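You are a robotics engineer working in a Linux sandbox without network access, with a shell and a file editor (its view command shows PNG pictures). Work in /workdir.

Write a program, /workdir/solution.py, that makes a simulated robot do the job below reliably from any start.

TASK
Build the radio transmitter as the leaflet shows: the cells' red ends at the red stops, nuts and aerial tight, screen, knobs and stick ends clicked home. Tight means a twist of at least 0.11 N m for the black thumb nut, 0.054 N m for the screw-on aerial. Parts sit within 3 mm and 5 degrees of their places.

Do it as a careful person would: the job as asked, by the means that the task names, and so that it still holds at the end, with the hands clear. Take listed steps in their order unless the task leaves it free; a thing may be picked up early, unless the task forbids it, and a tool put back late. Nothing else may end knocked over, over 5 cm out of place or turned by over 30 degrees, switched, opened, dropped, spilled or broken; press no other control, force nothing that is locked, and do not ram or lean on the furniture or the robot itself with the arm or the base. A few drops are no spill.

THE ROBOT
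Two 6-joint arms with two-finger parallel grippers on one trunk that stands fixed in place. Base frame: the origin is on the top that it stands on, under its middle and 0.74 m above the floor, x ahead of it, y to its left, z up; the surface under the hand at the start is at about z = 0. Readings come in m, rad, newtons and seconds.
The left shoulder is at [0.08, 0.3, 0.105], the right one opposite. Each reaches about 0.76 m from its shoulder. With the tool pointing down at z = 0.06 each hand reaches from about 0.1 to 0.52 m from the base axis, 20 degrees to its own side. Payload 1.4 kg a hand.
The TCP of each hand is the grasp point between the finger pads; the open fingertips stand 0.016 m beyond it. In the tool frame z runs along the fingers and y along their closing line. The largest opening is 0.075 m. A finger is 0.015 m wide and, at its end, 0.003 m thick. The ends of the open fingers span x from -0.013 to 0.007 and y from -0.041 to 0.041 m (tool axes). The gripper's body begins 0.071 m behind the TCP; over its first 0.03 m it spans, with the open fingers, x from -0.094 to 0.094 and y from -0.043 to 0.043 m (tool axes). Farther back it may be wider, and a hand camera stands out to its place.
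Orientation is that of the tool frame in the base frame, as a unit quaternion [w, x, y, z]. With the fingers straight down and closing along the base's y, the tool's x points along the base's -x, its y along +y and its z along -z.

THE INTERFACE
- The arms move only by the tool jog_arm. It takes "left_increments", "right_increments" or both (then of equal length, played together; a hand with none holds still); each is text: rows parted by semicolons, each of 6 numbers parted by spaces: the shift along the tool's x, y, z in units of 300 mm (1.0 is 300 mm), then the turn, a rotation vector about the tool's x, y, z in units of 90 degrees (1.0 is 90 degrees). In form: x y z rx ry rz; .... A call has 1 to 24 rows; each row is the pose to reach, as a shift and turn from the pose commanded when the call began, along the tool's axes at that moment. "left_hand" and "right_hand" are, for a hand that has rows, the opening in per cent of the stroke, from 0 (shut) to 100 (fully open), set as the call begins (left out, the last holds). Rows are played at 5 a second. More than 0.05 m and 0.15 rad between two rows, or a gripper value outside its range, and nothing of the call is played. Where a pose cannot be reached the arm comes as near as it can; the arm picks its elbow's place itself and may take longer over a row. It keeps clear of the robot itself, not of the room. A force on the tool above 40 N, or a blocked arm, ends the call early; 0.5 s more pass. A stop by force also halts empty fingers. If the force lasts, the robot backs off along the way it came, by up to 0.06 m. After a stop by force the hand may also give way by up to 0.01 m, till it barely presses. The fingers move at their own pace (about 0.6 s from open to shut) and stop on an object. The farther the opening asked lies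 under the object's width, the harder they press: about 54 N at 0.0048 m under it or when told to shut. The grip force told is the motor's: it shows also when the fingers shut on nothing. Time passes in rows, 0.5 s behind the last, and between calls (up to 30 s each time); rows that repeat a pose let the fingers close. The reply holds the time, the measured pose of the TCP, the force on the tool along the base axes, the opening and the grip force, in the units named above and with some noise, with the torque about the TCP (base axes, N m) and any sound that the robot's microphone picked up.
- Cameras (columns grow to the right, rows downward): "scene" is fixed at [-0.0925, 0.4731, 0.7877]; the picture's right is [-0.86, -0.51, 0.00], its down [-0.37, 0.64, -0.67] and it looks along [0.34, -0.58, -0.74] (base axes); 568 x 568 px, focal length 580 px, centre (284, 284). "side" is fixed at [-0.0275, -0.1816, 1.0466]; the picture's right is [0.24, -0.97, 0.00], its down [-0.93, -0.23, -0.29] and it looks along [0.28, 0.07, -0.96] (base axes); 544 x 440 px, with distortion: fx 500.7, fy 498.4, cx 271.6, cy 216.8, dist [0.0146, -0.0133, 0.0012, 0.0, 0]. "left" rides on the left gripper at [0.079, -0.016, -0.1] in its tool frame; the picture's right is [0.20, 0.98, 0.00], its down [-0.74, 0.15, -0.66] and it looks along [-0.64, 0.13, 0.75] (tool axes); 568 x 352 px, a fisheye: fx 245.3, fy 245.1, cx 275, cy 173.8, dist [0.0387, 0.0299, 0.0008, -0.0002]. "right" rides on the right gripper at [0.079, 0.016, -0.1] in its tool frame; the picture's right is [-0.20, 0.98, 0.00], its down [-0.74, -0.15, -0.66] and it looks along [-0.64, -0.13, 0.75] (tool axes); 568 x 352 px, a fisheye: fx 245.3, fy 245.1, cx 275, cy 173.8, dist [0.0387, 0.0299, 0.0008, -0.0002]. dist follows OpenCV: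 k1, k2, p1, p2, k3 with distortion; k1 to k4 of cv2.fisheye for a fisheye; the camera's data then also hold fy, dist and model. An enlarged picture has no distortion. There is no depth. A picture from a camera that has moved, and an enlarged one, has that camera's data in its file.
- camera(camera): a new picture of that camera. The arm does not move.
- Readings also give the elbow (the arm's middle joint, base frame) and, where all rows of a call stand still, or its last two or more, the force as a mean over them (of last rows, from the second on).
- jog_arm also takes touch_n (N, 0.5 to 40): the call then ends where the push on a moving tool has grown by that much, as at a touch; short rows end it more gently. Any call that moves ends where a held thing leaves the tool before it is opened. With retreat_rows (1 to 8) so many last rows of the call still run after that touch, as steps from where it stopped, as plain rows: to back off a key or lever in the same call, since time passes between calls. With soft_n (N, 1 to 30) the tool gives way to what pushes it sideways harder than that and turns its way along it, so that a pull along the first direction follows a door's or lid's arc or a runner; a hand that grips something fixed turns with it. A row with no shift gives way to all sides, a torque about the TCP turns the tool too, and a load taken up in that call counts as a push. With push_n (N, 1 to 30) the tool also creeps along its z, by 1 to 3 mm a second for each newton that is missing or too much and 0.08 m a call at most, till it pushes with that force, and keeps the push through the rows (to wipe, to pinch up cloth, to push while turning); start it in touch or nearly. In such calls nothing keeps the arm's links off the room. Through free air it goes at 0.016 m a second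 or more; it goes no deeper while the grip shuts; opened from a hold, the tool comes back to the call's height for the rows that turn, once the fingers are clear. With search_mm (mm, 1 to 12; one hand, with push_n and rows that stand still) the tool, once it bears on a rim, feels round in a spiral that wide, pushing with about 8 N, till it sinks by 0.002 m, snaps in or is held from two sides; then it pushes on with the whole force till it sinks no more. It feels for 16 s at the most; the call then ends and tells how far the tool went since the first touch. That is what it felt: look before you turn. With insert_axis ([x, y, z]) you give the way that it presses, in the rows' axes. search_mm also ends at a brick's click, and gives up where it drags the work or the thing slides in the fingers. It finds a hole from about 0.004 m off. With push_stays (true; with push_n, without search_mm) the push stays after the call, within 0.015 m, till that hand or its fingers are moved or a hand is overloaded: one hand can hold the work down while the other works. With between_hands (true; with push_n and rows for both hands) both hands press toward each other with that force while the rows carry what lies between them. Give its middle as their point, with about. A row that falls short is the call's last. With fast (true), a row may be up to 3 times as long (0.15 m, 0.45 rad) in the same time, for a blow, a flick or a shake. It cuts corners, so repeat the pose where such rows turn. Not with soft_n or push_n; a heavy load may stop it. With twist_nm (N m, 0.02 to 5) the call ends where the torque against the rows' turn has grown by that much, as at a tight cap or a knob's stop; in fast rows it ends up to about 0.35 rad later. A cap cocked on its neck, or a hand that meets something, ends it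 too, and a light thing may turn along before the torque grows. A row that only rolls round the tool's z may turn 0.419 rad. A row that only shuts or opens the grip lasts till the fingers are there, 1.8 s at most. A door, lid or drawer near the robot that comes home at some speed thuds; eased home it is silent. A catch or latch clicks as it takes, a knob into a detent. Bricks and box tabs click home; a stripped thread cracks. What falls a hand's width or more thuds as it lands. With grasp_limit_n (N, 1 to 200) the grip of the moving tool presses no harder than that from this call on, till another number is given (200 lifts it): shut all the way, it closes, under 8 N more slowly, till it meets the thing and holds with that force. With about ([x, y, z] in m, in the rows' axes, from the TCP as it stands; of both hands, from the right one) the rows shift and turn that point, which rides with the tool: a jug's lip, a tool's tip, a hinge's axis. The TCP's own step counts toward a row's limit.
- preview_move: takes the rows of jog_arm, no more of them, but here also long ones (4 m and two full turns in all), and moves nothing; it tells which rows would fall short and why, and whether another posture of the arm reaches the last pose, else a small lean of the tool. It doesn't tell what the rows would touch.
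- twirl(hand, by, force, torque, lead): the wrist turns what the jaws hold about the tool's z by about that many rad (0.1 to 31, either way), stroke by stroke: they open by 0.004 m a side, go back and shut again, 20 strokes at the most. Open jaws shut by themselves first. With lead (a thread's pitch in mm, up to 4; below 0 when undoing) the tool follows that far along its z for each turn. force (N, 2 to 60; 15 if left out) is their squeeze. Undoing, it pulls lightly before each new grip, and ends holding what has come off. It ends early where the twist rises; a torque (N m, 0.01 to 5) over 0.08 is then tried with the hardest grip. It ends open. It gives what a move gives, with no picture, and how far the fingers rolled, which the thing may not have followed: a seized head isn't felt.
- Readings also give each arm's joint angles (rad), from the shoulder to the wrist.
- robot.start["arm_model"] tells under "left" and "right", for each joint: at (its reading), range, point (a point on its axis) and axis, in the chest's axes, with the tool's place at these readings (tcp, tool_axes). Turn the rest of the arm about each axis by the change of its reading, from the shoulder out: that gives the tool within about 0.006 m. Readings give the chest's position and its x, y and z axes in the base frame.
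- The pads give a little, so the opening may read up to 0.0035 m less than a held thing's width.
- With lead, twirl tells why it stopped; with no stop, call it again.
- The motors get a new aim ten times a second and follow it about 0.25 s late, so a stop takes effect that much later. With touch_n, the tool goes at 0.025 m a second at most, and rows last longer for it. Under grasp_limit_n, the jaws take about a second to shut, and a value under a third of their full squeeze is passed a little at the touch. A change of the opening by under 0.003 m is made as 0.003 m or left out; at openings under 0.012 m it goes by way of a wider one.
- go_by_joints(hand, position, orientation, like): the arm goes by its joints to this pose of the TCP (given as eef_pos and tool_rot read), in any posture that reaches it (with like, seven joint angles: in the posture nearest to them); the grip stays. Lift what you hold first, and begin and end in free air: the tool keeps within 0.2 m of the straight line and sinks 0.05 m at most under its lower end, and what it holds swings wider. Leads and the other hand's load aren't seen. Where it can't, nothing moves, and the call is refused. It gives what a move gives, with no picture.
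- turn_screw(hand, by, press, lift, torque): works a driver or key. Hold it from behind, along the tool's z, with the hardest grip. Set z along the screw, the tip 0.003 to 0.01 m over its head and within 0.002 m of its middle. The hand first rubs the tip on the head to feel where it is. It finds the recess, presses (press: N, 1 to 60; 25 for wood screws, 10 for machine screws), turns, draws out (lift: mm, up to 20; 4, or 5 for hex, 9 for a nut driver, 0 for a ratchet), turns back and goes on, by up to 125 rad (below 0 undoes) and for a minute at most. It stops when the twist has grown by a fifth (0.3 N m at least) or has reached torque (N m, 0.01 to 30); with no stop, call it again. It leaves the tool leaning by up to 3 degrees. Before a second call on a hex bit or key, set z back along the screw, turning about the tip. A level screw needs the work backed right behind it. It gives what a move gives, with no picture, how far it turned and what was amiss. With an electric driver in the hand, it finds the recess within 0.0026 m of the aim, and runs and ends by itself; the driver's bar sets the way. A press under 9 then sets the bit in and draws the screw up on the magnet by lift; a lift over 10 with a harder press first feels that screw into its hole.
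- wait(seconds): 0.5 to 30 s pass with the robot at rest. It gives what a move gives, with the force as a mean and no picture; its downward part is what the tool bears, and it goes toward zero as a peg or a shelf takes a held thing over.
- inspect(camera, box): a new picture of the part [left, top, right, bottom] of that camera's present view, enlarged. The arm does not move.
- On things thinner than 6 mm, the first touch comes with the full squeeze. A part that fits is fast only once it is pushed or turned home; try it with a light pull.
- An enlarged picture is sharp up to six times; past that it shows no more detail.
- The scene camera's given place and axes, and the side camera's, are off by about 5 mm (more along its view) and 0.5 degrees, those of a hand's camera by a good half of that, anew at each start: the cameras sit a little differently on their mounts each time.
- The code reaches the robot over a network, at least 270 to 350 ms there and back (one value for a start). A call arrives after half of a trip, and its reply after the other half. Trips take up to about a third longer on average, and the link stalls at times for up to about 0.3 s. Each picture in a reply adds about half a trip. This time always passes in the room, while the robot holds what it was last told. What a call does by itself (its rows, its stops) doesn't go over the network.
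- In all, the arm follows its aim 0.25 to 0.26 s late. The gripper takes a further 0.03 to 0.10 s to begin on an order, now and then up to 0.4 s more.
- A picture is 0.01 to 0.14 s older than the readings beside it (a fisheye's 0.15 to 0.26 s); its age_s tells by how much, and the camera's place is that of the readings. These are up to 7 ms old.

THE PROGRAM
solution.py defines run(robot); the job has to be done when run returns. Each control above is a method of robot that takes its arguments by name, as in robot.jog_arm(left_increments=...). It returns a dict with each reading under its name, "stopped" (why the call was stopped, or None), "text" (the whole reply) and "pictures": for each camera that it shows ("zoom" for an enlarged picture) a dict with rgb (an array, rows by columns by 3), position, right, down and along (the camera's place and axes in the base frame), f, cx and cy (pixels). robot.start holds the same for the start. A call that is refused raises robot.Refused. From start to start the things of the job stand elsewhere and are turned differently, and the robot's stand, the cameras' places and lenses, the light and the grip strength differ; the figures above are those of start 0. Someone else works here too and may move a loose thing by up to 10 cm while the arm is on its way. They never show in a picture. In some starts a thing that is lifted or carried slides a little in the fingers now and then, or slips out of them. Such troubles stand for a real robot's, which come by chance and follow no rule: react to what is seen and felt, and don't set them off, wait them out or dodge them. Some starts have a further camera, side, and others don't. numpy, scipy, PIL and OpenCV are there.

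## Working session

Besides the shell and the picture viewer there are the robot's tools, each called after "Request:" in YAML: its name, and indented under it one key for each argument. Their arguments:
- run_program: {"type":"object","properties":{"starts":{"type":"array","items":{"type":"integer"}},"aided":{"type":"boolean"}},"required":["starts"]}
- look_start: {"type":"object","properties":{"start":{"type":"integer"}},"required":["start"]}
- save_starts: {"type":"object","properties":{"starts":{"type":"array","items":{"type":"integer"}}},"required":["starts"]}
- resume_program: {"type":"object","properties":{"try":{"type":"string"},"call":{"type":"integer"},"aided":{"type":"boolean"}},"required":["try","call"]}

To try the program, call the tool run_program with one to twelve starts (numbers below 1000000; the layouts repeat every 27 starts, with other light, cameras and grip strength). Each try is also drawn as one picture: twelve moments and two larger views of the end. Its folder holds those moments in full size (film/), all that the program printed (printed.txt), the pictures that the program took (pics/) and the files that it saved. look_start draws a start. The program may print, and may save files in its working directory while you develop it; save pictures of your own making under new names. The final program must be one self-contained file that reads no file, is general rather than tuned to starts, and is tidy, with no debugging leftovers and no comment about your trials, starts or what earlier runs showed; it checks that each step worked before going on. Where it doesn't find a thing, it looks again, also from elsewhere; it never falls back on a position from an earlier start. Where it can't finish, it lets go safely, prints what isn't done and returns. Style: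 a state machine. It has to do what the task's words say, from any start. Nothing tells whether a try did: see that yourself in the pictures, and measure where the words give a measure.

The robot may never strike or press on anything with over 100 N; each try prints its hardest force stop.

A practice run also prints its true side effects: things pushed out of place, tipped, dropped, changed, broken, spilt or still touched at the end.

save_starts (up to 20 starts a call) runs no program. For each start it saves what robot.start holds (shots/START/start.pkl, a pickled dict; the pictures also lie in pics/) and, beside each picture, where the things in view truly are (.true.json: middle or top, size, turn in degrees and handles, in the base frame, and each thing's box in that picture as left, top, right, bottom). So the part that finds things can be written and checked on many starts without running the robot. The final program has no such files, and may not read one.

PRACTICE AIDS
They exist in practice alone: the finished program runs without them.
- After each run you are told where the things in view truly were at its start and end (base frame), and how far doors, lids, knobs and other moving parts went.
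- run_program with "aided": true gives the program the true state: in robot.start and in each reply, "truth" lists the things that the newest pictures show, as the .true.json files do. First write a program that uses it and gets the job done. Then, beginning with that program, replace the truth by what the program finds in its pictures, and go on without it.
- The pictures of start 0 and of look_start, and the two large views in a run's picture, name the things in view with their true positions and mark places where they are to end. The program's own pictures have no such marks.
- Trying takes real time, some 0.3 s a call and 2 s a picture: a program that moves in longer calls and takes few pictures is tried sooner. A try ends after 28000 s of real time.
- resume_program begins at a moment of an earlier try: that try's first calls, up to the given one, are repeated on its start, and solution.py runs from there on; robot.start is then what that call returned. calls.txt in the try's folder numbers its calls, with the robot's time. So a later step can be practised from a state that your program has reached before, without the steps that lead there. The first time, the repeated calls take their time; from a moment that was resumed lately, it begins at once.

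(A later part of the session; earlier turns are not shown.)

```bash
cd /workdir; cat src/d_vision.py src/e_arm.py src/f_world.py
```

```text
# ---------------------------------------------------------------- pictures and edge fitting

class Picture:
    """A picture with its lens; pose is the camera's place in the base frame."""

    def __init__(self, data):
        self.rgb = np.asarray(data["rgb"])
        axes = Rotation.from_matrix(np.array([data["right"], data["down"], data["along"]]).T).as_matrix()
        self.pose = frame(axes, data["position"])
        self.focal = np.array([data["f"], data.get("fy") or data["f"]], float)
        self.centre = np.array([data["cx"], data["cy"]], float) - 0.5
        self.size = np.array(self.rgb.shape[1::-1])
        self.model = data.get("model")
        self.dist = data.get("dist")
        self.tones = cv2.GaussianBlur(np.log(self.rgb.astype(np.float32) + 25), (0, 0), 1.0)

    def bend(self, angle):
        """The distance from the centre, in focal lengths, of a ray at that angle from the axis."""
        if self.model == "fisheye":
            return angle * (1 + sum(k * angle ** (2 * i + 2) for i, k in enumerate(self.dist)))
        slope = np.tan(np.minimum(angle, 1.5))
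        if self.dist is None:
            return slope
        square = np.minimum(slope, 1.2) ** 2
        return slope * (1 + self.dist[0] * square + self.dist[1] * square ** 2)

    def project(self, points):
        seen = (points - self.pose[:3, 3]) @ self.pose[:3, :3]
        across = np.maximum(norm(seen[..., :2]), 1e-9)
        spread = self.bend(np.minimum(np.arctan2(across, seen[..., 2]), 1.6)) / across
        return seen[..., :2] * spread[..., None] * self.focal + self.centre

    def rays(self, pixels):
        flat = (np.asarray(pixels, float) - self.centre) / self.focal
        spread = np.maximum(norm(flat), 1e-9)
        angles = np.linspace(0, 1.45, 1500)
        angle = np.interp(spread, self.bend(angles), angles)
        seen = np.concatenate([flat * (np.sin(angle) / spread)[..., None], np.cos(angle)[..., None]], -1)
        return seen @ self.pose[:3, :3].T

    def on_level(self, pixels, height):
        rays = self.rays(pixels)
        return self.pose[:3, 3] + rays * ((height - self.pose[2, 3]) / np.minimum(rays[..., 2:], -0.05))

    def holds(self, pixels, margin=2):
        return np.all((pixels >= margin) & (pixels <= self.size - 1 - margin), -1)

    @staticmethod
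    def sample(image, pixels):
        grid = pixels.reshape(-1, pixels.shape[-2], 2).astype(np.float32)
        found = cv2.remap(image, grid, None, cv2.INTER_LINEAR, borderMode=cv2.BORDER_REPLICATE)
        return found.reshape(pixels.shape[:-1] + image.shape[2:])


class Outline:
    """The edge points of a shape that should show in a picture, given what stands in front of it."""

    def __init__(self, picture, shape, pose, screens=(), most=700):
        self.picture = picture
        eye = picture.pose[:3, 3]
        shown = shape.visible(carry(inverse(pose), eye))
        shown = shown[picture.holds(picture.project(carry(pose, shape.points[shown])), 4)]
        for solids, place in screens:
            local = inverse(place)
            shown = shown[~hidden(solids, carry(local @ pose, shape.points[shown]), carry(local, eye))]
        sight = unit(carry(inverse(pose), eye) - shape.points[shown])
        shown = shown[np.abs((sight * shape.tangents[shown]).sum(1)) < 0.96]
        if len(shown) > most:
            shown = shown[np.linspace(0, len(shown) - 1, most).astype(int)]
        self.numbers, self.points, self.tangents = shown, shape.points[shown], shape.tangents[shown]

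    def drawn(self, pose):
        """The pixels of the points and the normals of their edges."""
        pixels = self.picture.project(carry(pose, self.points))
        along = unit(self.picture.project(carry(pose, self.points + self.tangents * 0.2 * MM)) - pixels)
        return pixels, along[:, ::-1] * [1, -1]

    def rates(self, pose, normals):
        """How far each point moves across its edge, in pixels, for a step of the pose."""
        places = carry(pose, self.points)
        pixels = self.picture.project(places)
        slopes = np.stack([((self.picture.project(places + axis * 1e-5) - pixels) * normals).sum(1) / 1e-5
                           for axis in np.eye(3)], 1)
        return np.c_[slopes, np.cross(places - pose[:3, 3], slopes)]

    def steps(self, pixels, normals, reach):
        """The places and strengths of the steps of tone that lie across each edge point."""
        across = np.arange(-reach - 2, reach + 3)
        along = normals[:, ::-1] * [1, -1]
        grid = (pixels[:, None, None] + np.array([-1.5, 0, 1.5])[:, None, None] * along[:, None, None]
                + across[:, None] * normals[:, None, None])
        profile = self.picture.sample(self.picture.tones, grid).mean(1)
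        slope = np.sqrt(((profile[:, 2:] - profile[:, :-2]) ** 2).mean(2)) / 2
        before, here, after = slope[:, :-2], slope[:, 1:-1], slope[:, 2:]
        peak = (here >= before) & (here > after) & (here > 0.008)
        places = across[2:-2] + 0.5 * (before - after) / np.minimum(before - 2 * here + after, -1e-9)
        return np.where(peak, places, 1e3), np.where(peak, here, 0)


class Fit:
    """A pose fitted to the edges in one picture, with the share of edge points met and what they tell."""

    def __init__(self, picture, shape, pose, spread, screens=(), reaches=(8, 4, 2)):
        self.picture, self.pose, self.score, self.count = picture, pose, 0.0, 0
        self.weight = np.zeros((6, 6))
        prior = np.diag(np.asarray(spread, float) ** -2) if np.ndim(spread) == 1 else np.linalg.inv(spread)
        for reach in reaches:
            outline = Outline(picture, shape, self.pose, screens)
            self.count = len(outline.points)
            if self.count < 12:
                self.score = 0.0
                return
            pixels, normals = outline.drawn(self.pose)
            rates = outline.rates(self.pose, normals)
            places, strengths = outline.steps(pixels, normals, reach + 1)
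            worth = np.sqrt(np.minimum(strengths / 0.05, 1))
            behind, step = gap(self.pose, pose), np.zeros(6)
            for width in np.geomspace(reach * 0.6, max(reach * 0.25, 0.7), 6):
                misses = places - (rates @ step)[:, None]
                pull = worth * np.exp(-0.5 * (misses / width) ** 2)
                weights = pull.sum(1)
                aims = (pull * places).sum(1) / np.maximum(weights, 1e-9)
                weights = np.minimum(weights, 1) / (width ** 2 * max(6.0, self.count / 25))
                self.weight = rates.T @ (rates * weights[:, None])
                step = np.linalg.solve(self.weight + prior, rates.T @ (weights * aims) - prior @ behind)
            self.pose = nudged(self.pose, step)
        misses = places - (rates @ step)[:, None]
        self.met = (worth * np.exp(-0.5 * (misses / 1.2) ** 2)).max(1)
        self.score, self.outline = float(self.met.mean()), outline


def slide(picture, shape, pose, reach, screens=()):
    """The pose shifted across the view, by up to reach pixels, to where its edges meet most contrast."""
    outline = Outline(picture, shape, pose, screens, most=300)
    if len(outline.points) < 12:
        return pose, 0.0
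    pixels, normals = outline.drawn(pose)
    if not hasattr(picture, "contrast"):
        across, down = (cv2.Sobel(picture.tones, cv2.CV_32F, *order, scale=1 / 8) for order in ((1, 0), (0, 1)))
        picture.contrast = []
        for angle in np.arange(8) * np.pi / 8:
            along, aside = (np.sqrt(((across * np.cos(a) + down * np.sin(a)) ** 2).mean(2, dtype=np.float32))
                            for a in (angle, angle + np.pi / 2))
            strength = np.clip((along - aside - 0.004) / 0.03, 0, 1).astype(np.float32)
            picture.contrast.append(cv2.GaussianBlur(cv2.dilate(strength, np.ones((3, 3))), (0, 0), 1.0))
    total = np.zeros((2 * reach + 1, 2 * reach + 1), np.float32)
    bins = np.rint(np.arctan2(normals[:, 1], normals[:, 0]) / np.pi * 8).astype(int) % 8
    for (u, v), number in zip(np.rint(pixels).astype(int), bins):
        left, top = max(u - reach, 0), max(v - reach, 0)
        patch = picture.contrast[number][top:v + reach + 1, left:u + reach + 1]
        total[top - v + reach:, left - u + reach:][:patch.shape[0], :patch.shape[1]] += patch
    row, column = np.unravel_index(total.argmax(), total.shape)
    eye, middle = picture.pose[:3, 3], carry(pose, outline.points.mean(0))
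    moved = eye + picture.rays(picture.project(middle) + [column - reach, row - reach]) * norm(middle - eye)
    return shifted(pose, moved - middle), float(total.max()) / len(pixels)



# ---------------------------------------------------------------- the arms and how far their readings are off

SHOULDER, UPPER_ARM, FOREARM, WRIST, TOOL = 0.02, 0.264, (-0.06, 0, 0.245), 0.074, (0.044, 0, 0.1664)
LINKS = ((2, (0, 0, 0)), (1, (SHOULDER, 0, 0)), (1, (0, 0, UPPER_ARM)), (1, FOREARM), (0, (0, 0, WRIST)), (2, (0, 0, 0)))
LIMITS = np.array([[-2.58, 2.58], [-1.536, 2.059], [0.035, 3.054], [-1.536, 1.536], [-1.536, 1.536], [-2.059, 2.059]])
MASSES = ((1, 1.47, (0, 0, 0.13)), (2, 1.0, (-0.05, 0, 0.12)), (3, 0.47, (0, 0, 0.05)), (4, 0.4, (0, 0, 0.02)),
          (5, 0.7, (0.01, 0, 0.07)))
STIFFNESS = np.array([80, 80, 80, 9, 9, 9])
TRAIL = np.array([0.16, 0.36, 0.23, 0.17, 0.21, 0.25]) * DEG
PLAY = 0.1 * DEG


def chain(joints):
    """The frames of the six links and of the tool, seen from the arm's foot, for rows of joint angles."""
    joints = np.atleast_2d(joints)
    frames = np.tile(np.eye(4), (7, len(joints), 1, 1))
    for number, (axis, offset) in enumerate(LINKS):
        first, second, step = (axis + 1) % 3, (axis + 2) % 3, frames[number]
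        step[:, first, first] = step[:, second, second] = np.cos(joints[:, number])
        step[:, second, first] = np.sin(joints[:, number])
        step[:, first, second] = -step[:, second, first]
        step[:, :3, 3] = offset
        if number:
            frames[number] = frames[number - 1] @ step
    frames[6] = frames[5] @ frame(None, TOOL)
    return frames


def joint_axes(frames):
    return np.array([frames[number, :, :3, axis] for number, (axis, _) in enumerate(LINKS)])


def weight_torques(frames):
    torques = np.zeros(frames.shape[1:2] + (6,))
    axes = joint_axes(frames)
    for link, mass, centre in MASSES:
        lever = frames[link, :, :3, :3] @ centre + frames[link, :, :3, 3] - frames[:link + 1, :, :3, 3]
        moment = lever[..., 0] * axes[:link + 1, :, 1] - lever[..., 1] * axes[:link + 1, :, 0]
        torques[:, :link + 1] += 9.81 * mass * moment.T
    return torques


def joints_for(poses):
    """The joint angles for tool poses seen from the arm's foot; the arm is stretched where one is too far."""
    x, y, z = np.moveaxis(poses[..., :3, 3] - poses[..., :3, :3] @ TOOL, -1, 0)
    swing = np.arctan2(y, x)
    cos, sin = np.cos(swing)[..., None], np.sin(swing)[..., None]
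    ahead, aside = cos * poses[..., 0, :3] + sin * poses[..., 1, :3], cos * poses[..., 1, :3] - sin * poses[..., 0, :3]
    pitch = np.arctan2(ahead[..., 2], poses[..., 2, 2]) % (2 * np.pi)
    out, up = np.hypot(x, y) - SHOULDER - WRIST * np.sin(pitch), z - WRIST * np.cos(pitch)
    forearm = math.hypot(FOREARM[0], FOREARM[2])
    bend = np.arccos(np.clip((out ** 2 + up ** 2 - UPPER_ARM ** 2 - forearm ** 2) / (2 * UPPER_ARM * forearm), -1, 1))
    shoulder = np.arctan2(out, up) - np.arctan2(forearm * np.sin(bend), UPPER_ARM + forearm * np.cos(bend))
    elbow = bend + math.atan2(-FOREARM[0], FOREARM[2])
    return np.stack([swing, shoulder, elbow, pitch - shoulder - elbow, -np.arcsin(np.clip(aside[..., 2], -1, 1)),
                     np.arctan2(aside[..., 0], aside[..., 1])], -1)


def joint_room(joints):
    """How far, in rad, the arm is from a joint's stop or from being stretched."""
    return np.minimum(np.minimum(joints - LIMITS[:, 0], LIMITS[:, 1] - joints).min(-1), (joints[..., 2] - 0.45) / 2)


def lead_for(swing):
    """How far a motor's aim has to lie past its goal to make up for the friction, after so long a swing."""
    lead = 0
    for _ in range(8):
        lead = TRAIL * np.tanh(0.8 * (swing + lead) / TRAIL)
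    return lead


def strain_for(joints, force):
    """How far the motors' aims have to lie past the joints for the tool to press with a force, and with no torque."""
    frames = chain(joints)
    return np.cross(joint_axes(frames)[:, 0], frames[6, 0, :3, 3] - frames[:6, 0, :3, 3]) @ force / STIFFNESS


def in_rows(corners, shift, turn):
    """Joint angles along straight lines through the corners, with no more than that shift and turn of the tool between two."""
    path = []
    for start, end in zip(corners, corners[1:]):
        shares = np.linspace(0, 1, 100)
        poses = chain(start + np.outer(shares, end - start))[6]
        turns = np.linalg.norm(np.diff(poses[:, :3, :3], axis=0), axis=(1, 2)) / 2 ** 0.5
        rows = np.r_[0, np.cumsum(np.maximum(norm(np.diff(poses[:, :3, 3], axis=0)) / shift, turns / turn) + 1e-9)]
        count = int(rows[-1]) + 1
        path += list(start + np.outer(np.interp(np.arange(1, count + 1) * rows[-1] / count, rows, shares), end - start))
    return path


class Arm:
    """Turns the motors' readings into true poses and back.

    The errors are the joints' offsets, their sag under weight, the shift and tilt of the arm's foot,
    and the shift and turn of the camera about the fingertips.
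    """

    USUAL = np.r_[np.zeros(6), np.array([0, 0.06, -0.08, 0.55, 0.85, 0.1]) * DEG, 0, 0, -3 * MM, 0, -0.9 * DEG, np.zeros(6)]
    SPREAD = np.r_[np.array([0.6, 0.8, 1.5, 2.5, 2.0, 2.0, 0.01, 0.06, 0.15, 0.3, 0.4, 0.15]) * DEG,
                   np.array([10, 3, 2]) * MM, [0.4 * DEG] * 2, [0.25 * MM] * 3, [0.3 * DEG] * 3]

    def __init__(self, foot, mount):
        self.foot, self.mount, self.errors = np.array(foot), mount, self.USUAL.copy()

    def stand(self):
        return frame(rot([*self.errors[15:17], 0]), self.foot + self.errors[12:15])

    def camera(self):
        """The camera's pose in the tool frame."""
        tips = frame(None, [0, 0, FINGERTIP])
        return nudged(tips, self.errors[17:]) @ inverse(tips) @ self.mount

    def give(self, joints, play=0.0):
        """How far the links stand from where the motors are."""
        give = self.errors[:6] + self.errors[6:12] * weight_torques(chain(joints))
        give[:, 0] += play
        return give

    def links(self, joints, play=0.0):
        return self.stand() @ chain(joints + self.give(joints, play))

    def joints(self, poses, play=0.0):
        """The motors' angles that bring the tool to true poses."""
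        links = joints_for(inverse(self.stand()) @ poses)
        return links - self.give(links - self.give(links), play).reshape(links.shape)

    def rates(self, joints, frames, points):
        """How points that the camera carries along shift and turn with each error."""
        count, tool = len(points), frames[6]
        tips = tool[:, :3, 3] + FINGERTIP * tool[:, :3, 2]
        outer, own = np.tile(np.eye(3)[:, None], (1, count, 1)), tool[:, :3, :3].transpose(2, 0, 1)

        def turning(axes, pivots):
            return np.concatenate([np.cross(axes, points - pivots), axes], 2)

        def shifting(axes):
            return np.concatenate([axes, 0 * axes], 2)

        by_joints = turning(joint_axes(frames), frames[:6, :, :3, 3])
        return np.concatenate([by_joints, by_joints * weight_torques(chain(joints)).T[..., None], shifting(outer),
                               turning(outer[:2], self.foot), shifting(own), turning(own, tips)]).transpose(1, 2, 0)


class Calibration:
    """Finds the arms' errors from sightings of things that stand upright on the table."""

    def __init__(self, arms):
        self.arms, self.sightings, self.spots = arms, {arm: [] for arm in arms}, []
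        self.doubt = np.diag(np.tile(Arm.SPREAD, len(arms)) ** 2)

    def new_spot(self, pose):
        self.spots.append([pose[0, 3], pose[1, 3], heading(pose[:3, 0])])
        return len(self.spots) - 1

    def add(self, arm, joints, play, spot, seen, doubt):
        """Notes a thing's pose and its covariance, both in the camera's frame."""
        self.sightings[arm].append((joints, play, spot, seen, doubt))

    def errors_of(self, arm):
        first = len(Arm.SPREAD) * self.arms.index(arm)
        return np.arange(first, first + len(Arm.SPREAD))

    def doubt_at(self, arm, joints, point):
        """The covariance of a pose at that point, as the arm's camera would report it."""
        rates = arm.rates(joints, arm.links(joints), point[None])[0]
        return rates @ self.doubt[np.ix_(*[self.errors_of(arm)] * 2)] @ rates.T

    def solve(self, rounds=2):
        shared = len(Arm.SPREAD) * len(self.arms)
        for _ in range(rounds):
            prior = np.r_[np.tile(Arm.SPREAD, len(self.arms)) ** -2, np.ones(3 * len(self.spots))]
            normal, pull = np.diag(prior), np.zeros(len(prior))
            for arm in self.arms:
                own = self.errors_of(arm)
                pull[own] = (Arm.USUAL - arm.errors) * prior[own]
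                for spot, rates, weight, miss in self.misses(arm):
                    columns = np.r_[own, shared + 3 * spot + np.arange(3)]
                    rates = np.c_[rates, -np.eye(6)[:, [0, 1, 5]]]
                    weighted = rates.T @ weight / (1 + miss @ weight @ miss / 25)
                    normal[np.ix_(columns, columns)] += weighted @ rates
                    pull[columns] += weighted @ miss
            doubt = np.linalg.inv(normal)
            step, self.doubt = doubt @ pull, doubt[:shared, :shared]
            for arm in self.arms:
                arm.errors = arm.errors + step[self.errors_of(arm)]
            self.spots = list(np.reshape(self.spots, (-1, 3)) + step[shared:].reshape(-1, 3))

    def misses(self, arm):
        if not self.sightings[arm]:
            return []
        joints, play, spots, seen, doubts = map(np.array, zip(*self.sightings[arm]))
        frames = arm.links(joints, play)
        cameras = frames[6] @ arm.camera()
        poses, standing = cameras @ seen, np.array(self.spots)[spots]
        turns = Rotation.from_rotvec(standing[:, 2:] * UP) * Rotation.from_matrix(poses[:, :3, :3]).inv()
        misses = np.c_[standing * [1, 1, 0] - poses[:, :3, 3], turns.as_rotvec()]
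        axes = np.array([both_axes(camera) for camera in cameras])
        weights = np.linalg.inv(axes @ doubts @ axes.transpose(0, 2, 1))
        return zip(spots, arm.rates(joints, frames, poses[:, :3, 3]), weights, misses)


# ---------------------------------------------------------------- what stands on the table

class Thing:
    """A loose thing. doubt is how far, in m, it may be from its pose; spot numbers it for the calibration."""

    def __init__(self, kind, pose, doubt):
        self.kind, self.shape, self.pose, self.doubt, self.spot = kind, kind.shape, pose, doubt, None

    @property
    def middle(self):
        return carry(self.pose, self.shape.middle)

    @property
    def rested(self):
        """Its pose as the table or the tray gives it, free of the small errors of a sighting."""
        if self.kind is CELL and self.middle[2] > 11 * MM:
            return self.pose
        pose, rest = max(itertools.product(self.kind.spins(self.pose), self.kind.stances),
                         key=lambda pair: pair[0][2, :3] @ pair[1][2, :3])
        tilt = np.cross(pose[:3, :3] @ rest[2, :3], UP)
        return shifted(self.kind.resting(rot(tilt) @ pose[:3, :3]), self.middle * [1, 1, 0])

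    def put(self, pose, doubt):
        self.pose, self.doubt, self.spot = pose, doubt, None


def disc(radius):
    steps = np.arange(-int(radius), int(radius) + 1)
    return (np.hypot(*np.meshgrid(steps, steps)) <= radius).astype(np.uint8)


class Relief:
    """The heights over the table in cells of 1 mm, and widened copies of them for bulkier parts of the arms."""

    CORNER, CELLS, TALL = np.array([-0.4, -1.0]), (1240, 1900), 1.0

    def __init__(self, room, feet, things):
        heights = np.zeros(self.CELLS, np.float32)
        hulls = [carry(thing.pose, solid.corners) for thing in things for solid in thing.shape.solids]
        for corners in sorted(hulls, key=lambda hull: hull[:, 2].max()):
            self.draw(heights, corners)
        heights = np.maximum(heights, room)
        self.wide = cv2.dilate(cv2.dilate(heights, np.ones((9, 9)))[::8, ::8], disc(5))
        self.exact = heights = np.maximum(heights, feet)
        self.fine = cv2.dilate(heights, disc(1.5))
        self.coarse = cv2.dilate(cv2.dilate(heights, np.ones((3, 3)))[::2, ::2], disc(3))

    @classmethod
    def draw(cls, heights, corners):
        cells = np.rint((corners[:, 1::-1] - cls.CORNER[::-1]) / MM * 16).astype(np.int32)
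        cv2.fillConvexPoly(heights, cv2.convexHull(cells), float(corners[:, 2].max()), shift=4)

    def over(self, heights, points):
        """How high the lowest of the points is over one of the maps."""
        cells = np.rint((points[..., :2] - self.CORNER) / (MM * round(self.CELLS[0] / len(heights)))).astype(int)
        cells = np.clip(cells, 0, np.array(heights.shape) - 1)
        return (points[..., 2] - heights[cells[..., 0], cells[..., 1]]).min(-1)


def opened(mask, radius):
    return cv2.morphologyEx(mask.astype(np.uint8), cv2.MORPH_OPEN, disc(max(radius, 1))) > 0


def widened(mask, radius):
    return cv2.dilate(mask.astype(np.uint8), disc(radius)) > 0


class Chart:
    """What is known of the table and the room round it, in cells of 4 mm."""

    PITCH, UNSEEN, FRONT = 4 * MM, 70 * MM, 0.47

    def __init__(self, feet, wall):
        self.post, self.plates = np.zeros((2,) + Relief.CELLS, np.float32)
        Relief.draw(self.post, circle(0, 0, 65, 108))
        Relief.draw(self.post, oblong(-150, 0, 1000, 350, 60))
        for x, y, _ in np.array(feet) / MM:
            Relief.draw(self.plates, oblong(x, y, 2, 73, 201, 6))
            Relief.draw(self.plates, circle(x, y, 150, 84))
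        self.fixed = (self.post + self.plates)[::4, ::4] > 0
        self.x, self.y = np.indices(self.fixed.shape) * self.PITCH + Relief.CORNER[:, None, None]
        self.points = np.stack([self.x, self.y, 0 * self.x], 2)
        reach = np.min([norm(self.points[..., :2] - foot[:2]) for foot in feet], 0)
        self.bench = (self.x > 0) & (self.y < 0.63) & (reach < 0.58) & ~self.fixed
        self.bare, self.explained, self.wall = np.zeros_like(self.fixed), np.zeros_like(self.fixed), wall
        self.update([])

    def cell(self, point):
        return tuple(np.clip(np.rint((point[:2] - Relief.CORNER) / self.PITCH), 0, np.array(self.x.shape) - 1).astype(int))

    def add(self, picture, table, shown):
        """Notes where a picture shows the table, and gives the cells of which it shows the whole surroundings."""
        pixels = picture.project(self.points)
        inside = picture.holds(pixels) & (unit(picture.pose[:3, 3] - self.points)[..., 2] > 0.4)
        u, v = np.moveaxis(np.clip(np.rint(pixels), 0, picture.size - 1).astype(int), 2, 0)
        self.bare |= opened(inside & table[v, u], 2)
        return ~widened(~(inside & shown[v, u] | self.fixed), 6)

    def around(self, point, radius):
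        return self.bench & (norm(self.points[..., :2] - point[:2]) < radius)

    def update(self, things):
        """Takes what is neither bare nor explained for a foreign thing, for a wall, or for the leaflet that leans away."""
        covered = np.zeros(Relief.CELLS, np.float32)
        for thing in things:
            Relief.draw(covered, carry(thing.pose, thing.shape.corners))
        self.explained |= covered[::4, ::4] > 0
        unknown = ~(self.bare | self.fixed | self.explained)
        wide = widened(opened(unknown, 11), 3) & unknown
        self.wall = min([self.wall, *self.y[0, self.bare.sum(0) > 25] + 0.01])
        self.walled = wide & ((self.x > self.FRONT) | (self.y < self.wall))
        self.puzzling = opened(unknown & self.bench & ~self.walled & ~widened(self.explained, 2), 1)
        foot = np.maximum.accumulate(np.where(self.walled, 0, self.x), 0)
        foreign = wide | opened(unknown, 2) & ~widened(self.explained, 10)
        heights = np.where(self.walled, np.minimum(0.02 + 4 * (self.x - foot), 0.3), foreign * self.UNSEEN)
        heights[(self.y < self.wall) | wide & (self.x > 0.68)] = Relief.TALL
        self.room = np.maximum(np.kron(heights.astype(np.float32), np.ones((4, 4), np.float32)), self.post)

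    def relief(self, things, blanket=0.0):
        return Relief(np.maximum(self.room, np.float32(blanket)), self.plates, things)
```

```bash
cd /workdir; cat src/g_hand.py src/h_plan.py
```

```text
# ---------------------------------------------------------------- moving and looking with a hand

class Slip(Exception):
    """The load has left the fingers."""


class Hand:
    """One arm with its gripper and camera. All poses here are true ones, not the motors' readings."""

    def __init__(self, body, name, side):
        self.body, self.name, self.side = body, name, side
        self.foot = np.array([0.06, 0.3 * side, 0.105])
        self.joints, self.aim, self.sag, self.play = None, None, np.zeros(6), 0.0
        self.load, self.in_hand, self.anchor, self.grip = None, None, None, None
        self.cast = np.ones(3, np.float32)
        self.read(body.reply)
        self.lens = Picture(body.reply["pictures"][name])
        self.arm = Arm(self.foot, inverse(self.reading) @ self.lens.pose)

    def read(self, reply):
        w, x, y, z = reply[self.name + "_tool_rot"]
        self.reading = frame(Rotation.from_quat([x, y, z, w]).as_matrix(), reply[self.name + "_eef_pos"])
        self.opening = reply[self.name + "_opening"]
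        self.swing_to(joints_for(shifted(self.reading, -self.foot)))

    def swing_to(self, joints):
        if self.joints is not None:
            self.play = float(np.clip(self.play + self.joints[0] - joints[0], -PLAY, PLAY))
        self.joints = joints

    @property
    def pose(self):
        return self.arm.links(self.joints, self.play)[6, 0]

    @property
    def eye(self):
        return self.pose @ self.arm.camera()

    def fingers(self):
        """The fingers as things that hide others."""
        pose = self.pose
        return [(solids, pose @ frame(None, [0, side * self.opening / 2, 0])) for side, solids in FINGER_SOLIDS.items()]

    def bones(self, whole=True):
        """Points along the middle of the arm up to its elbow, or of the whole arm and its hand."""
        frames = self.arm.links(self.joints)[:, 0]
        shoulder, elbow, wrist = frames[1:4, :3, 3]
        corners = [shoulder * [1, 1, 0.4], shoulder, elbow]
        if whole:
            corners += [carry(frames[2], [FOREARM[0], 0, 0.06]), wrist, *carry(frames[6], np.array([
                [-44, 0, -150], [55, 0, -105], [-50, 0, -70], [-20, 0, -30]]) * MM)]
        return np.vstack([np.linspace(start, end, 6) for start, end in zip(corners, corners[1:])])

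    def joints_to(self, pose):
        joints = self.arm.joints(pose, self.play)
        swing = joints[0] - self.joints[0]
        return joints if abs(swing) < 0.04 * DEG else self.arm.joints(pose, -math.copysign(PLAY, swing))

    def take_aim(self):
        """Tells the motors to stay where they are, so that their aim is known again."""
        if self.aim is None:
            self.aim, reply = self.joints, self.body.reply
            with contextlib.suppress(self.body.robot.Refused):
                self.body.call("go_by_joints", hand=self.name, position=reply[self.name + "_eef_pos"],
                               orientation=reply[self.name + "_tool_rot"], like=reply[self.name + "_joint angles"])

    def rows(self, start, joints):
        """The text of the rows that lead from one posture through the others."""
        steps = inverse(chain(start)[6, 0]) @ chain(joints)[6]
        numbers = np.c_[steps[:, :3, 3] / 0.3, rotvec(steps[:, :3, :3]) / (np.pi / 2)]
        return {self.name + "_increments": ";".join(" ".join(f"{n:.6f}" for n in row) for row in numbers)}

    def reaches(self, pose):
        """Whether the robot's controller lets the hand take that pose."""
        self.take_aim()
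        rows = self.rows(self.aim, np.linspace(self.aim, self.joints_to(pose), 5)[1:])
        return "no clear posture" not in self.body.robot.preview_move(**rows)["text"]

    def send(self, aims, opening=None, **options):
        """Plays rows of aims for the motors, and tells why they were stopped, if they were."""
        self.take_aim()
        if opening is not None:
            options[self.name + "_hand"] = float(np.clip(100 * opening / STROKE, 0, 100))
        aims = in_rows([self.aim, *aims], 0.049, 0.147)
        for first in range(0, len(aims), 24):
            rows = np.array(aims[first:first + 24])
            stopped = self.body.call("jog_arm", **self.rows(self.aim, rows), **options)["stopped"]
            self.aim = None if stopped else rows[-1]
            if self.load and self.opening < self.grip.width - 6 * MM:
                raise Slip
            if stopped:
                return stopped
        return None

    def follow(self, path, opening=None, rest=0, free=True):
        """Takes the joints along a path; in free air it also learns how far they sag."""
        self.take_aim()
        earlier = np.vstack([[self.joints] * 4, path])[:len(path)]
        aims = list(path + lead_for(path - earlier) - self.sag)
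        if len(path) > 4:
            self.swing_to(earlier[-1])
        stopped = self.send(aims + aims[-1:] * rest, opening)
        if free and not stopped:
            miss = self.joints - path[-1]
            self.sag = self.sag + 0.12 * np.clip(miss, -2 * TRAIL, 2 * TRAIL)
            if np.abs(miss).max() > 1.5 * DEG:
                self.aim = None
        return stopped

    def travel(self, waypoints, opening=None):
        """Goes by the joints through the waypoints."""
        return self.follow(np.array(in_rows([self.joints, *waypoints], 0.043, 0.135)), opening, 1)

    def glide(self, pose, stride=0.02, free=True):
        """Goes straight toward the pose, and gives the step that is left to it."""
        start = self.pose
        step = gap(pose, start)
        count = int(max(norm(step[:3]) / stride, norm(step[3:]) / 0.1)) + 1
        path = [self.arm.joints(nudged(start, step * share), self.play) for share in np.arange(1, count) / count]
        self.follow(np.array(path + [self.joints_to(pose)]), rest=count > 1, free=free)
        return gap(pose, self.pose)

    def settle(self, pose, within=0.5 * MM, tries=4, free=True):
        """Takes up what the soft joints have left of the way to the pose."""
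        step = gap(pose, self.pose)
        for _ in range(tries):
            square = norm(step[3:]) < 0.5 * DEG
            if norm(step[:3] * [1, 1, 0.6]) < within and square:
                break
            self.glide(shifted(self.pose, step[:3]) if square else pose, free=free)
            step = gap(pose, self.pose)
        return step

    def press(self, force, rows=3):
        """Bears down on what is under the tool with that force, in N; with none it just stands there."""
        self.take_aim()
        aim = self.joints - self.sag + strain_for(self.joints, -force * UP)
        return self.send([*np.linspace(self.aim, aim, rows + 1)[1:], aim])

    def rub(self, force, radius):
        """Bears down while going round in a spiral, so that a load finds its way off a rim."""
        strain, pose = strain_for(self.joints, -force * UP) - self.sag, self.pose
        shares = np.r_[np.linspace(0.3, 1, 22), 0, 0]
        poses = [nudged(pose, share * np.array([radius * np.cos(turn), radius * np.sin(turn), 0, 0, 0, 2 * DEG * np.sin(0.6 * turn)]))
                 for turn, share in enumerate(shares)]
        return self.send(list(self.arm.joints(np.array(poses), self.play) + strain))

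    def set_opening(self, opening, rows=2, **options):
        self.take_aim()
        return self.send([self.aim] * rows, opening, **options)

    def picture(self, points, margin=0.0):
        """A picture enlarged to the points and a margin in m round them."""
        self.lens.pose = self.eye
        points = np.atleast_2d(points)
        pixels = np.clip(self.lens.project(points), 0, self.lens.size)
        margin *= self.lens.focal[0] / norm(points.mean(0) - self.lens.pose[:3, 3])
        side = np.clip(np.ptp(pixels, axis=0).max() + 2 * margin, 64, 300)
        corner = np.clip((pixels.min(0) + pixels.max(0) - side) / 2, 0, self.lens.size - side)
        box = [int(n) for n in (*corner, *(corner + side))]
        data = self.body.robot.inspect(camera=self.name, box=box)["pictures"]["zoom"]
        picture = Picture(data)
        picture.pose, picture.hand, picture.joints, picture.play = self.eye, self, self.joints, self.play
        picture.tool, picture.fingers, picture.cast = self.pose, self.fingers(), self.cast
        picture.bones = np.vstack([self.bones(False), self.body.other(self).bones()])
        return picture


class Body:
    """The robot's two hands and its last reply."""

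    def __init__(self, robot):
        self.robot, self.reply = robot, robot.start
        self.hands = [Hand(self, "left", 1), Hand(self, "right", -1)]

    def call(self, control, **arguments):
        self.reply = getattr(self.robot, control)(**arguments)
        for hand in self.hands:
            hand.read(self.reply)
        return self.reply

    def overview(self, camera):
        """A picture from one of the fixed cameras."""
        picture = Picture(self.robot.camera(camera=camera)["pictures"][camera])
        picture.hand, picture.joints, picture.fingers, picture.cast = None, None, [], np.ones(3, np.float32)
        picture.bones = np.vstack([hand.bones() for hand in self.hands])
        return picture

    def other(self, hand):
        return self.hands[1 - self.hands.index(hand)]


# ---------------------------------------------------------------- choosing grips, places and ways

LIFT = 0.045


class Stance:
    """A hand at a part: the grip, the part's pose as it is held, the opening round it, and how awkward it all is."""

    def __init__(self, hand, grip, part, opening, cost):
        self.hand, self.grip, self.part, self.opening, self.cost = hand, grip, part, opening, cost
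        self.tool = part @ grip.pose


class Planner:
    """Answers questions of reach and room for one state of the table; barred lists stances that have failed."""

    def __init__(self, hands, relief, barred=()):
        self.hands, self.relief, self.barred = hands, relief, barred

    @staticmethod
    def bones(frames):
        """Points along the arm from the middle of the upper arm to the wrist."""
        shoulder, elbow, wrist, neck = (frames[link, :, :3, 3] for link in (1, 2, 3, 4))
        bend = elbow + frames[2, :, :3, 0] * FOREARM[0] + frames[2, :, :3, 2] * 0.06
        return np.stack([(shoulder + elbow) / 2, elbow, bend, (2 * bend + wrist) / 3, (bend + 2 * wrist) / 3, wrist, neck], 1)

    @staticmethod
    def own_room(frames, body):
        """How far the points of the hand are from the middle of the arm's own upper arm."""
        shoulder, upper = frames[1, :, None, :3, 3], frames[1, :, None, :3, 2]
        along = np.clip(((body - shoulder) * upper).sum(2, keepdims=True), 0, UPPER_ARM)
        return norm(body - shoulder - along * upper).min(1)

    def arm_room(self, frames):
        return self.relief.over(self.relief.wide, self.bones(frames)) - 0.045

    def elbow_room(self, frames, body):
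        """How far the points of the hand keep outside the zone round the robot that its controller may forbid."""
        feet = [np.hypot(norm(body[..., :2] - hand.foot[:2]), np.maximum(body[..., 2] - 0.09, 0)).min(1) for hand in self.hands]
        return np.minimum(self.own_room(frames, body) - 0.048, np.min(feet, 0) - 0.066)

    def opening_at(self, hand, tool, grip):
        """The opening that leaves the hand most room at that pose, and a cost for how little that is."""
        relief, width, best = self.relief, grip.width, (None, np.inf)
        frames = hand.arm.links(hand.arm.joints(tool))
        for spare in (10 * MM, 7 * MM) if grip.rough else (14 * MM, 8 * MM, 4 * MM):
            opening = min(width + spare, STROKE)
            body = carry(tool, HAND_BODY.at(opening))
            ends = carry(tool, np.vstack([FINGER_ENDS.at(between) for between in (width, (width + opening) / 2, opening + MM)]))
            if relief.over(relief.exact, ends) > 0.2 * MM and relief.over(relief.fine, body) > 2 * MM and self.arm_room(frames)[0] > 0:
                elbow_room = self.elbow_room(frames, np.vstack([body[::3], ends[::40]])[None])[0]
                cost = (25 * (14 * MM - spare) + 0.4 * (relief.over(relief.fine, ends) < 0.2 * MM)
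                        + 0.6 * (relief.over(relief.coarse, body) < 5 * MM) + 70 * max(0.015 - elbow_room, 0))
                if elbow_room > -0.015:
                    best = min(best, (opening, cost), key=lambda pair: pair[1])
            if best[1] < 0.2:
                break
        return best

    def is_barred(self, hand, tool):
        return any(stance.hand is hand and norm(gap(stance.tool, tool) * [1, 1, 1, 0.04, 0.04, 0.04]) < 6 * MM for stance in self.barred)

    def stances(self, kind, grips, pose, lift, most_lean=52 * DEG, least_room=0.06):
        """For each hand and grip, the best stance at a part from which it can be lifted that far."""
        found, parts = {}, kind.spins(pose)
        tools = parts[None] @ np.array([grip.pose for grip in grips])[:, None]
        leans = np.arccos(np.clip(-tools[..., 2, 2], -1, 1))
        raised = tools.copy()
        raised[..., 2, 3] += lift
        for hand in self.hands:
            joints = hand.arm.joints(np.stack([tools, raised]).reshape(-1, 4, 4)).reshape((2,) + leans.shape + (6,))
            room = joint_room(joints).min(0)
            costs = 0.3 * leans + 0.06 * np.abs(joints[0, ..., 5]) + 4 * np.maximum(0.3 - room, 0)
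            costs[(room < least_room) | (leans > most_lean) | (np.abs(tools[..., 2, 1]) > 0.3)] = np.inf
            for number, grip in enumerate(grips):
                best = None
                for spin in np.argsort(costs[number]):
                    cost = costs[number, spin] + grip.cost
                    if cost >= (best.cost if best else np.inf):
                        break
                    opening, tightness = self.opening_at(hand, tools[number, spin], grip)
                    if cost + tightness < (best.cost if best else np.inf) and not self.is_barred(hand, tools[number, spin]):
                        best = Stance(hand, grip, parts[spin], opening, cost + tightness)
                if best:
                    found[hand, grip] = best
        return found

    def free_spots(self, radius, count):
        """Well-spread points within easy reach that have that much bare table round them."""
        bare = cv2.distanceTransform((self.relief.coarse[::2, ::2] < 2 * MM).astype(np.uint8), cv2.DIST_L2, 5) * 4 * MM
        points = np.stack(np.indices(bare.shape), 2) * 4 * MM + Relief.CORNER
        reach = np.array([norm(points - hand.foot[:2]) for hand in self.hands])
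        merit = (np.minimum(bare, radius + 0.05) - 0.3 * np.maximum(np.abs(reach - 0.29).min(0) - 0.05, 0)
                 - 0.2 * np.maximum(reach.max(0) - 0.38, 0))
        merit[(bare < radius) | (points[..., 0] < 0.1) | (reach.min(0) > 0.46)] = -np.inf
        spots = []
        while len(spots) < count and merit.max() > -np.inf:
            spots.append(points[np.unravel_index(merit.argmax(), merit.shape)])
            merit[norm(points - spots[-1]) < 0.06] = -np.inf
        return spots

    def transfer(self, thing, goals):
        """The stances to take and to leave a part with, on the easiest way to one of the goal stances."""
        kind, pose = thing.kind, thing.rested
        here = self.stances(kind, kind.grips, pose, LIFT)
        ways = {key: (stance.cost, stance) for key, stance in goals.items()}

        def easiest():
            return min(((here[key].cost + ways[key][0], here[key], ways[key][1]) for key in here if key in ways),
                       key=lambda way: way[0], default=(np.inf, None, None))

        if easiest()[0] > 1.8 and goals:
            grips = kind.grips
            if abs(pose[2, 2]) < 0.7 and kind.rough_grips and min([9] + [stance.cost for stance in here.values()]) > 1.2:
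                here.update(self.stances(kind, kind.rough_grips, pose, LIFT))
                grips = grips + list({grip: None for _, grip in here if grip.rough})
            stops = self.stops(thing, grips)
            for stop in stops * 4:
                onward = [stance.cost + ways[key][0] for key, stance in stop.items() if key in ways and not stance.grip.rough]
                for key, stance in stop.items() if onward else ():
                    cost = min(onward) + stance.cost + 1
                    if cost < ways.get(key, (np.inf,))[0]:
                        ways[key] = cost, stance
        return easiest()[1:]

    def stops(self, thing, grips):
        """The stances at places on the table where the part could be set down on its way."""
        kind = thing.kind
        rests = [rest for rest in kind.stances if rest is kind.stances[0] or thing.pose[2, 2] < 0.7 and abs(rest[2, 2]) < 0.7]
        stops = []
        for spot in self.free_spots(kind.size / 2 + 8 * MM, 9):
            for rest in rests:
                lying = abs(rest[2, 2]) < 0.7
                for yaw in np.arange(0, 360 if lying else 360 / (kind.turns or 8), 45) * DEG:
                    stops.append(self.stances(kind, grips if lying else kind.grips, frame(rot_z(yaw), [*spot, 0]) @ rest, LIFT,
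                                              least_room=0.16))
        return stops

    def leeway(self, hand, path, opening, margin):
        """How much room the arm and its load have to spare at rows of joint angles; below zero it isn't enough."""
        frames = hand.arm.links(path)
        points = [HAND_BODY.at(opening)[::2], HAND_ROUGH.at(opening)]
        if hand.load:
            points.append(carry(hand.in_hand, hand.load.shape.points[::12]))
        points = np.vstack(points) @ frames[6, :, :3, :3].transpose(0, 2, 1) + frames[6, :, None, :3, 3]
        other = hand.body.other(hand)
        theirs = np.vstack([self.bones(other.arm.links(other.joints))[0], carry(other.pose, HAND_BODY.at(other.opening)[::16]),
                            carry(other.pose, HAND_ROUGH.at(other.opening)[::16])])
        apart = cKDTree(theirs).query(np.concatenate([points[:, ::8], self.bones(frames)], 1), distance_upper_bound=0.1)[0].min(1)
        return np.min([self.relief.over(self.relief.coarse, points) - margin, self.arm_room(frames),
                       self.elbow_room(frames, points[:, ::3]) - 3 * MM, apart - 0.06, 0.2 * (joint_room(path) - 0.02)], 0)

    def raised(self, hand, pose, opening, margin):
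        """The joint angles on the way straight up from a pose till the hand is clear, or as clear as it gets."""
        path = hand.arm.joints(np.array([shifted(pose, height * UP) for height in np.arange(0, 0.13, 0.01)]))
        path = path[:max(np.logical_and.accumulate(joint_room(path) > 0.03).sum(), 1)]
        return list(path[:np.minimum(self.leeway(hand, path, opening, margin), 0).argmax() + 1])

    def passable(self, hand, path, opening, margin):
        """Whether a path is clear, once it has left a tight place in which it may begin."""
        leeway = np.minimum(self.leeway(hand, path, opening, margin), 0)
        return leeway[-1] == 0 and (leeway >= np.maximum.accumulate(leeway) - 2 * MM).all()

    def route(self, hand, pose, opening):
        """Waypoints from where the hand is to a pose: up, across by the joints, and down."""
        for margin in (0.02, 0.01, 4 * MM):
            up, down = self.raised(hand, hand.pose, opening, margin), self.raised(hand, pose, opening, margin)[::-1]
            start, end = up[-1], down[0]
            for via in self.detours(start, end) if self.passable(hand, end[None], opening, margin) else ():
                corners = [start] + via + [end]
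                path = np.vstack([np.linspace(a, b, int(np.abs(b - a).sum() / 0.06) + 2) for a, b in zip(corners, corners[1:])])
                if all(self.passable(hand, part, opening, margin) for part in (np.vstack([path[::5], end]), path)):
                    return up[2:-1:2] + up[1:][-1:] + via + down[:-1:2] + down[-1:]
        return None

    @staticmethod
    def detours(start, end):
        yield []
        for lift in (0.15, 0.3, 0.5):
            yield [(start + end) / 2 - [0, lift, 0, 0, 0, 0]]
            yield [joints - [0, lift, 0, 0, 0, 0] for joints in (start, end)]
        for folded in ([0.1, 1.5, 1.2, 0], [-0.1, 1.7, 1.3, 0], [0.3, 1.1, 1.3, 0], [-0.4, 2.0, 1.0, 0]):
            for roll in ((start[5], end[5]), (start[5], start[5]), (end[5], end[5]), (0, 0)):
                yield [np.r_[joints[0], folded, turn] for joints, turn in zip((start, end), roll)]
        chance = np.random.default_rng(0)
        for _ in range(40):
            yield [(start + end) / 2 + chance.normal(0, [0.3, 0.3, 0.3, 0.3, 0.4, 0.7]) - [0, 0.25, 0, 0, 0, 0]]
```

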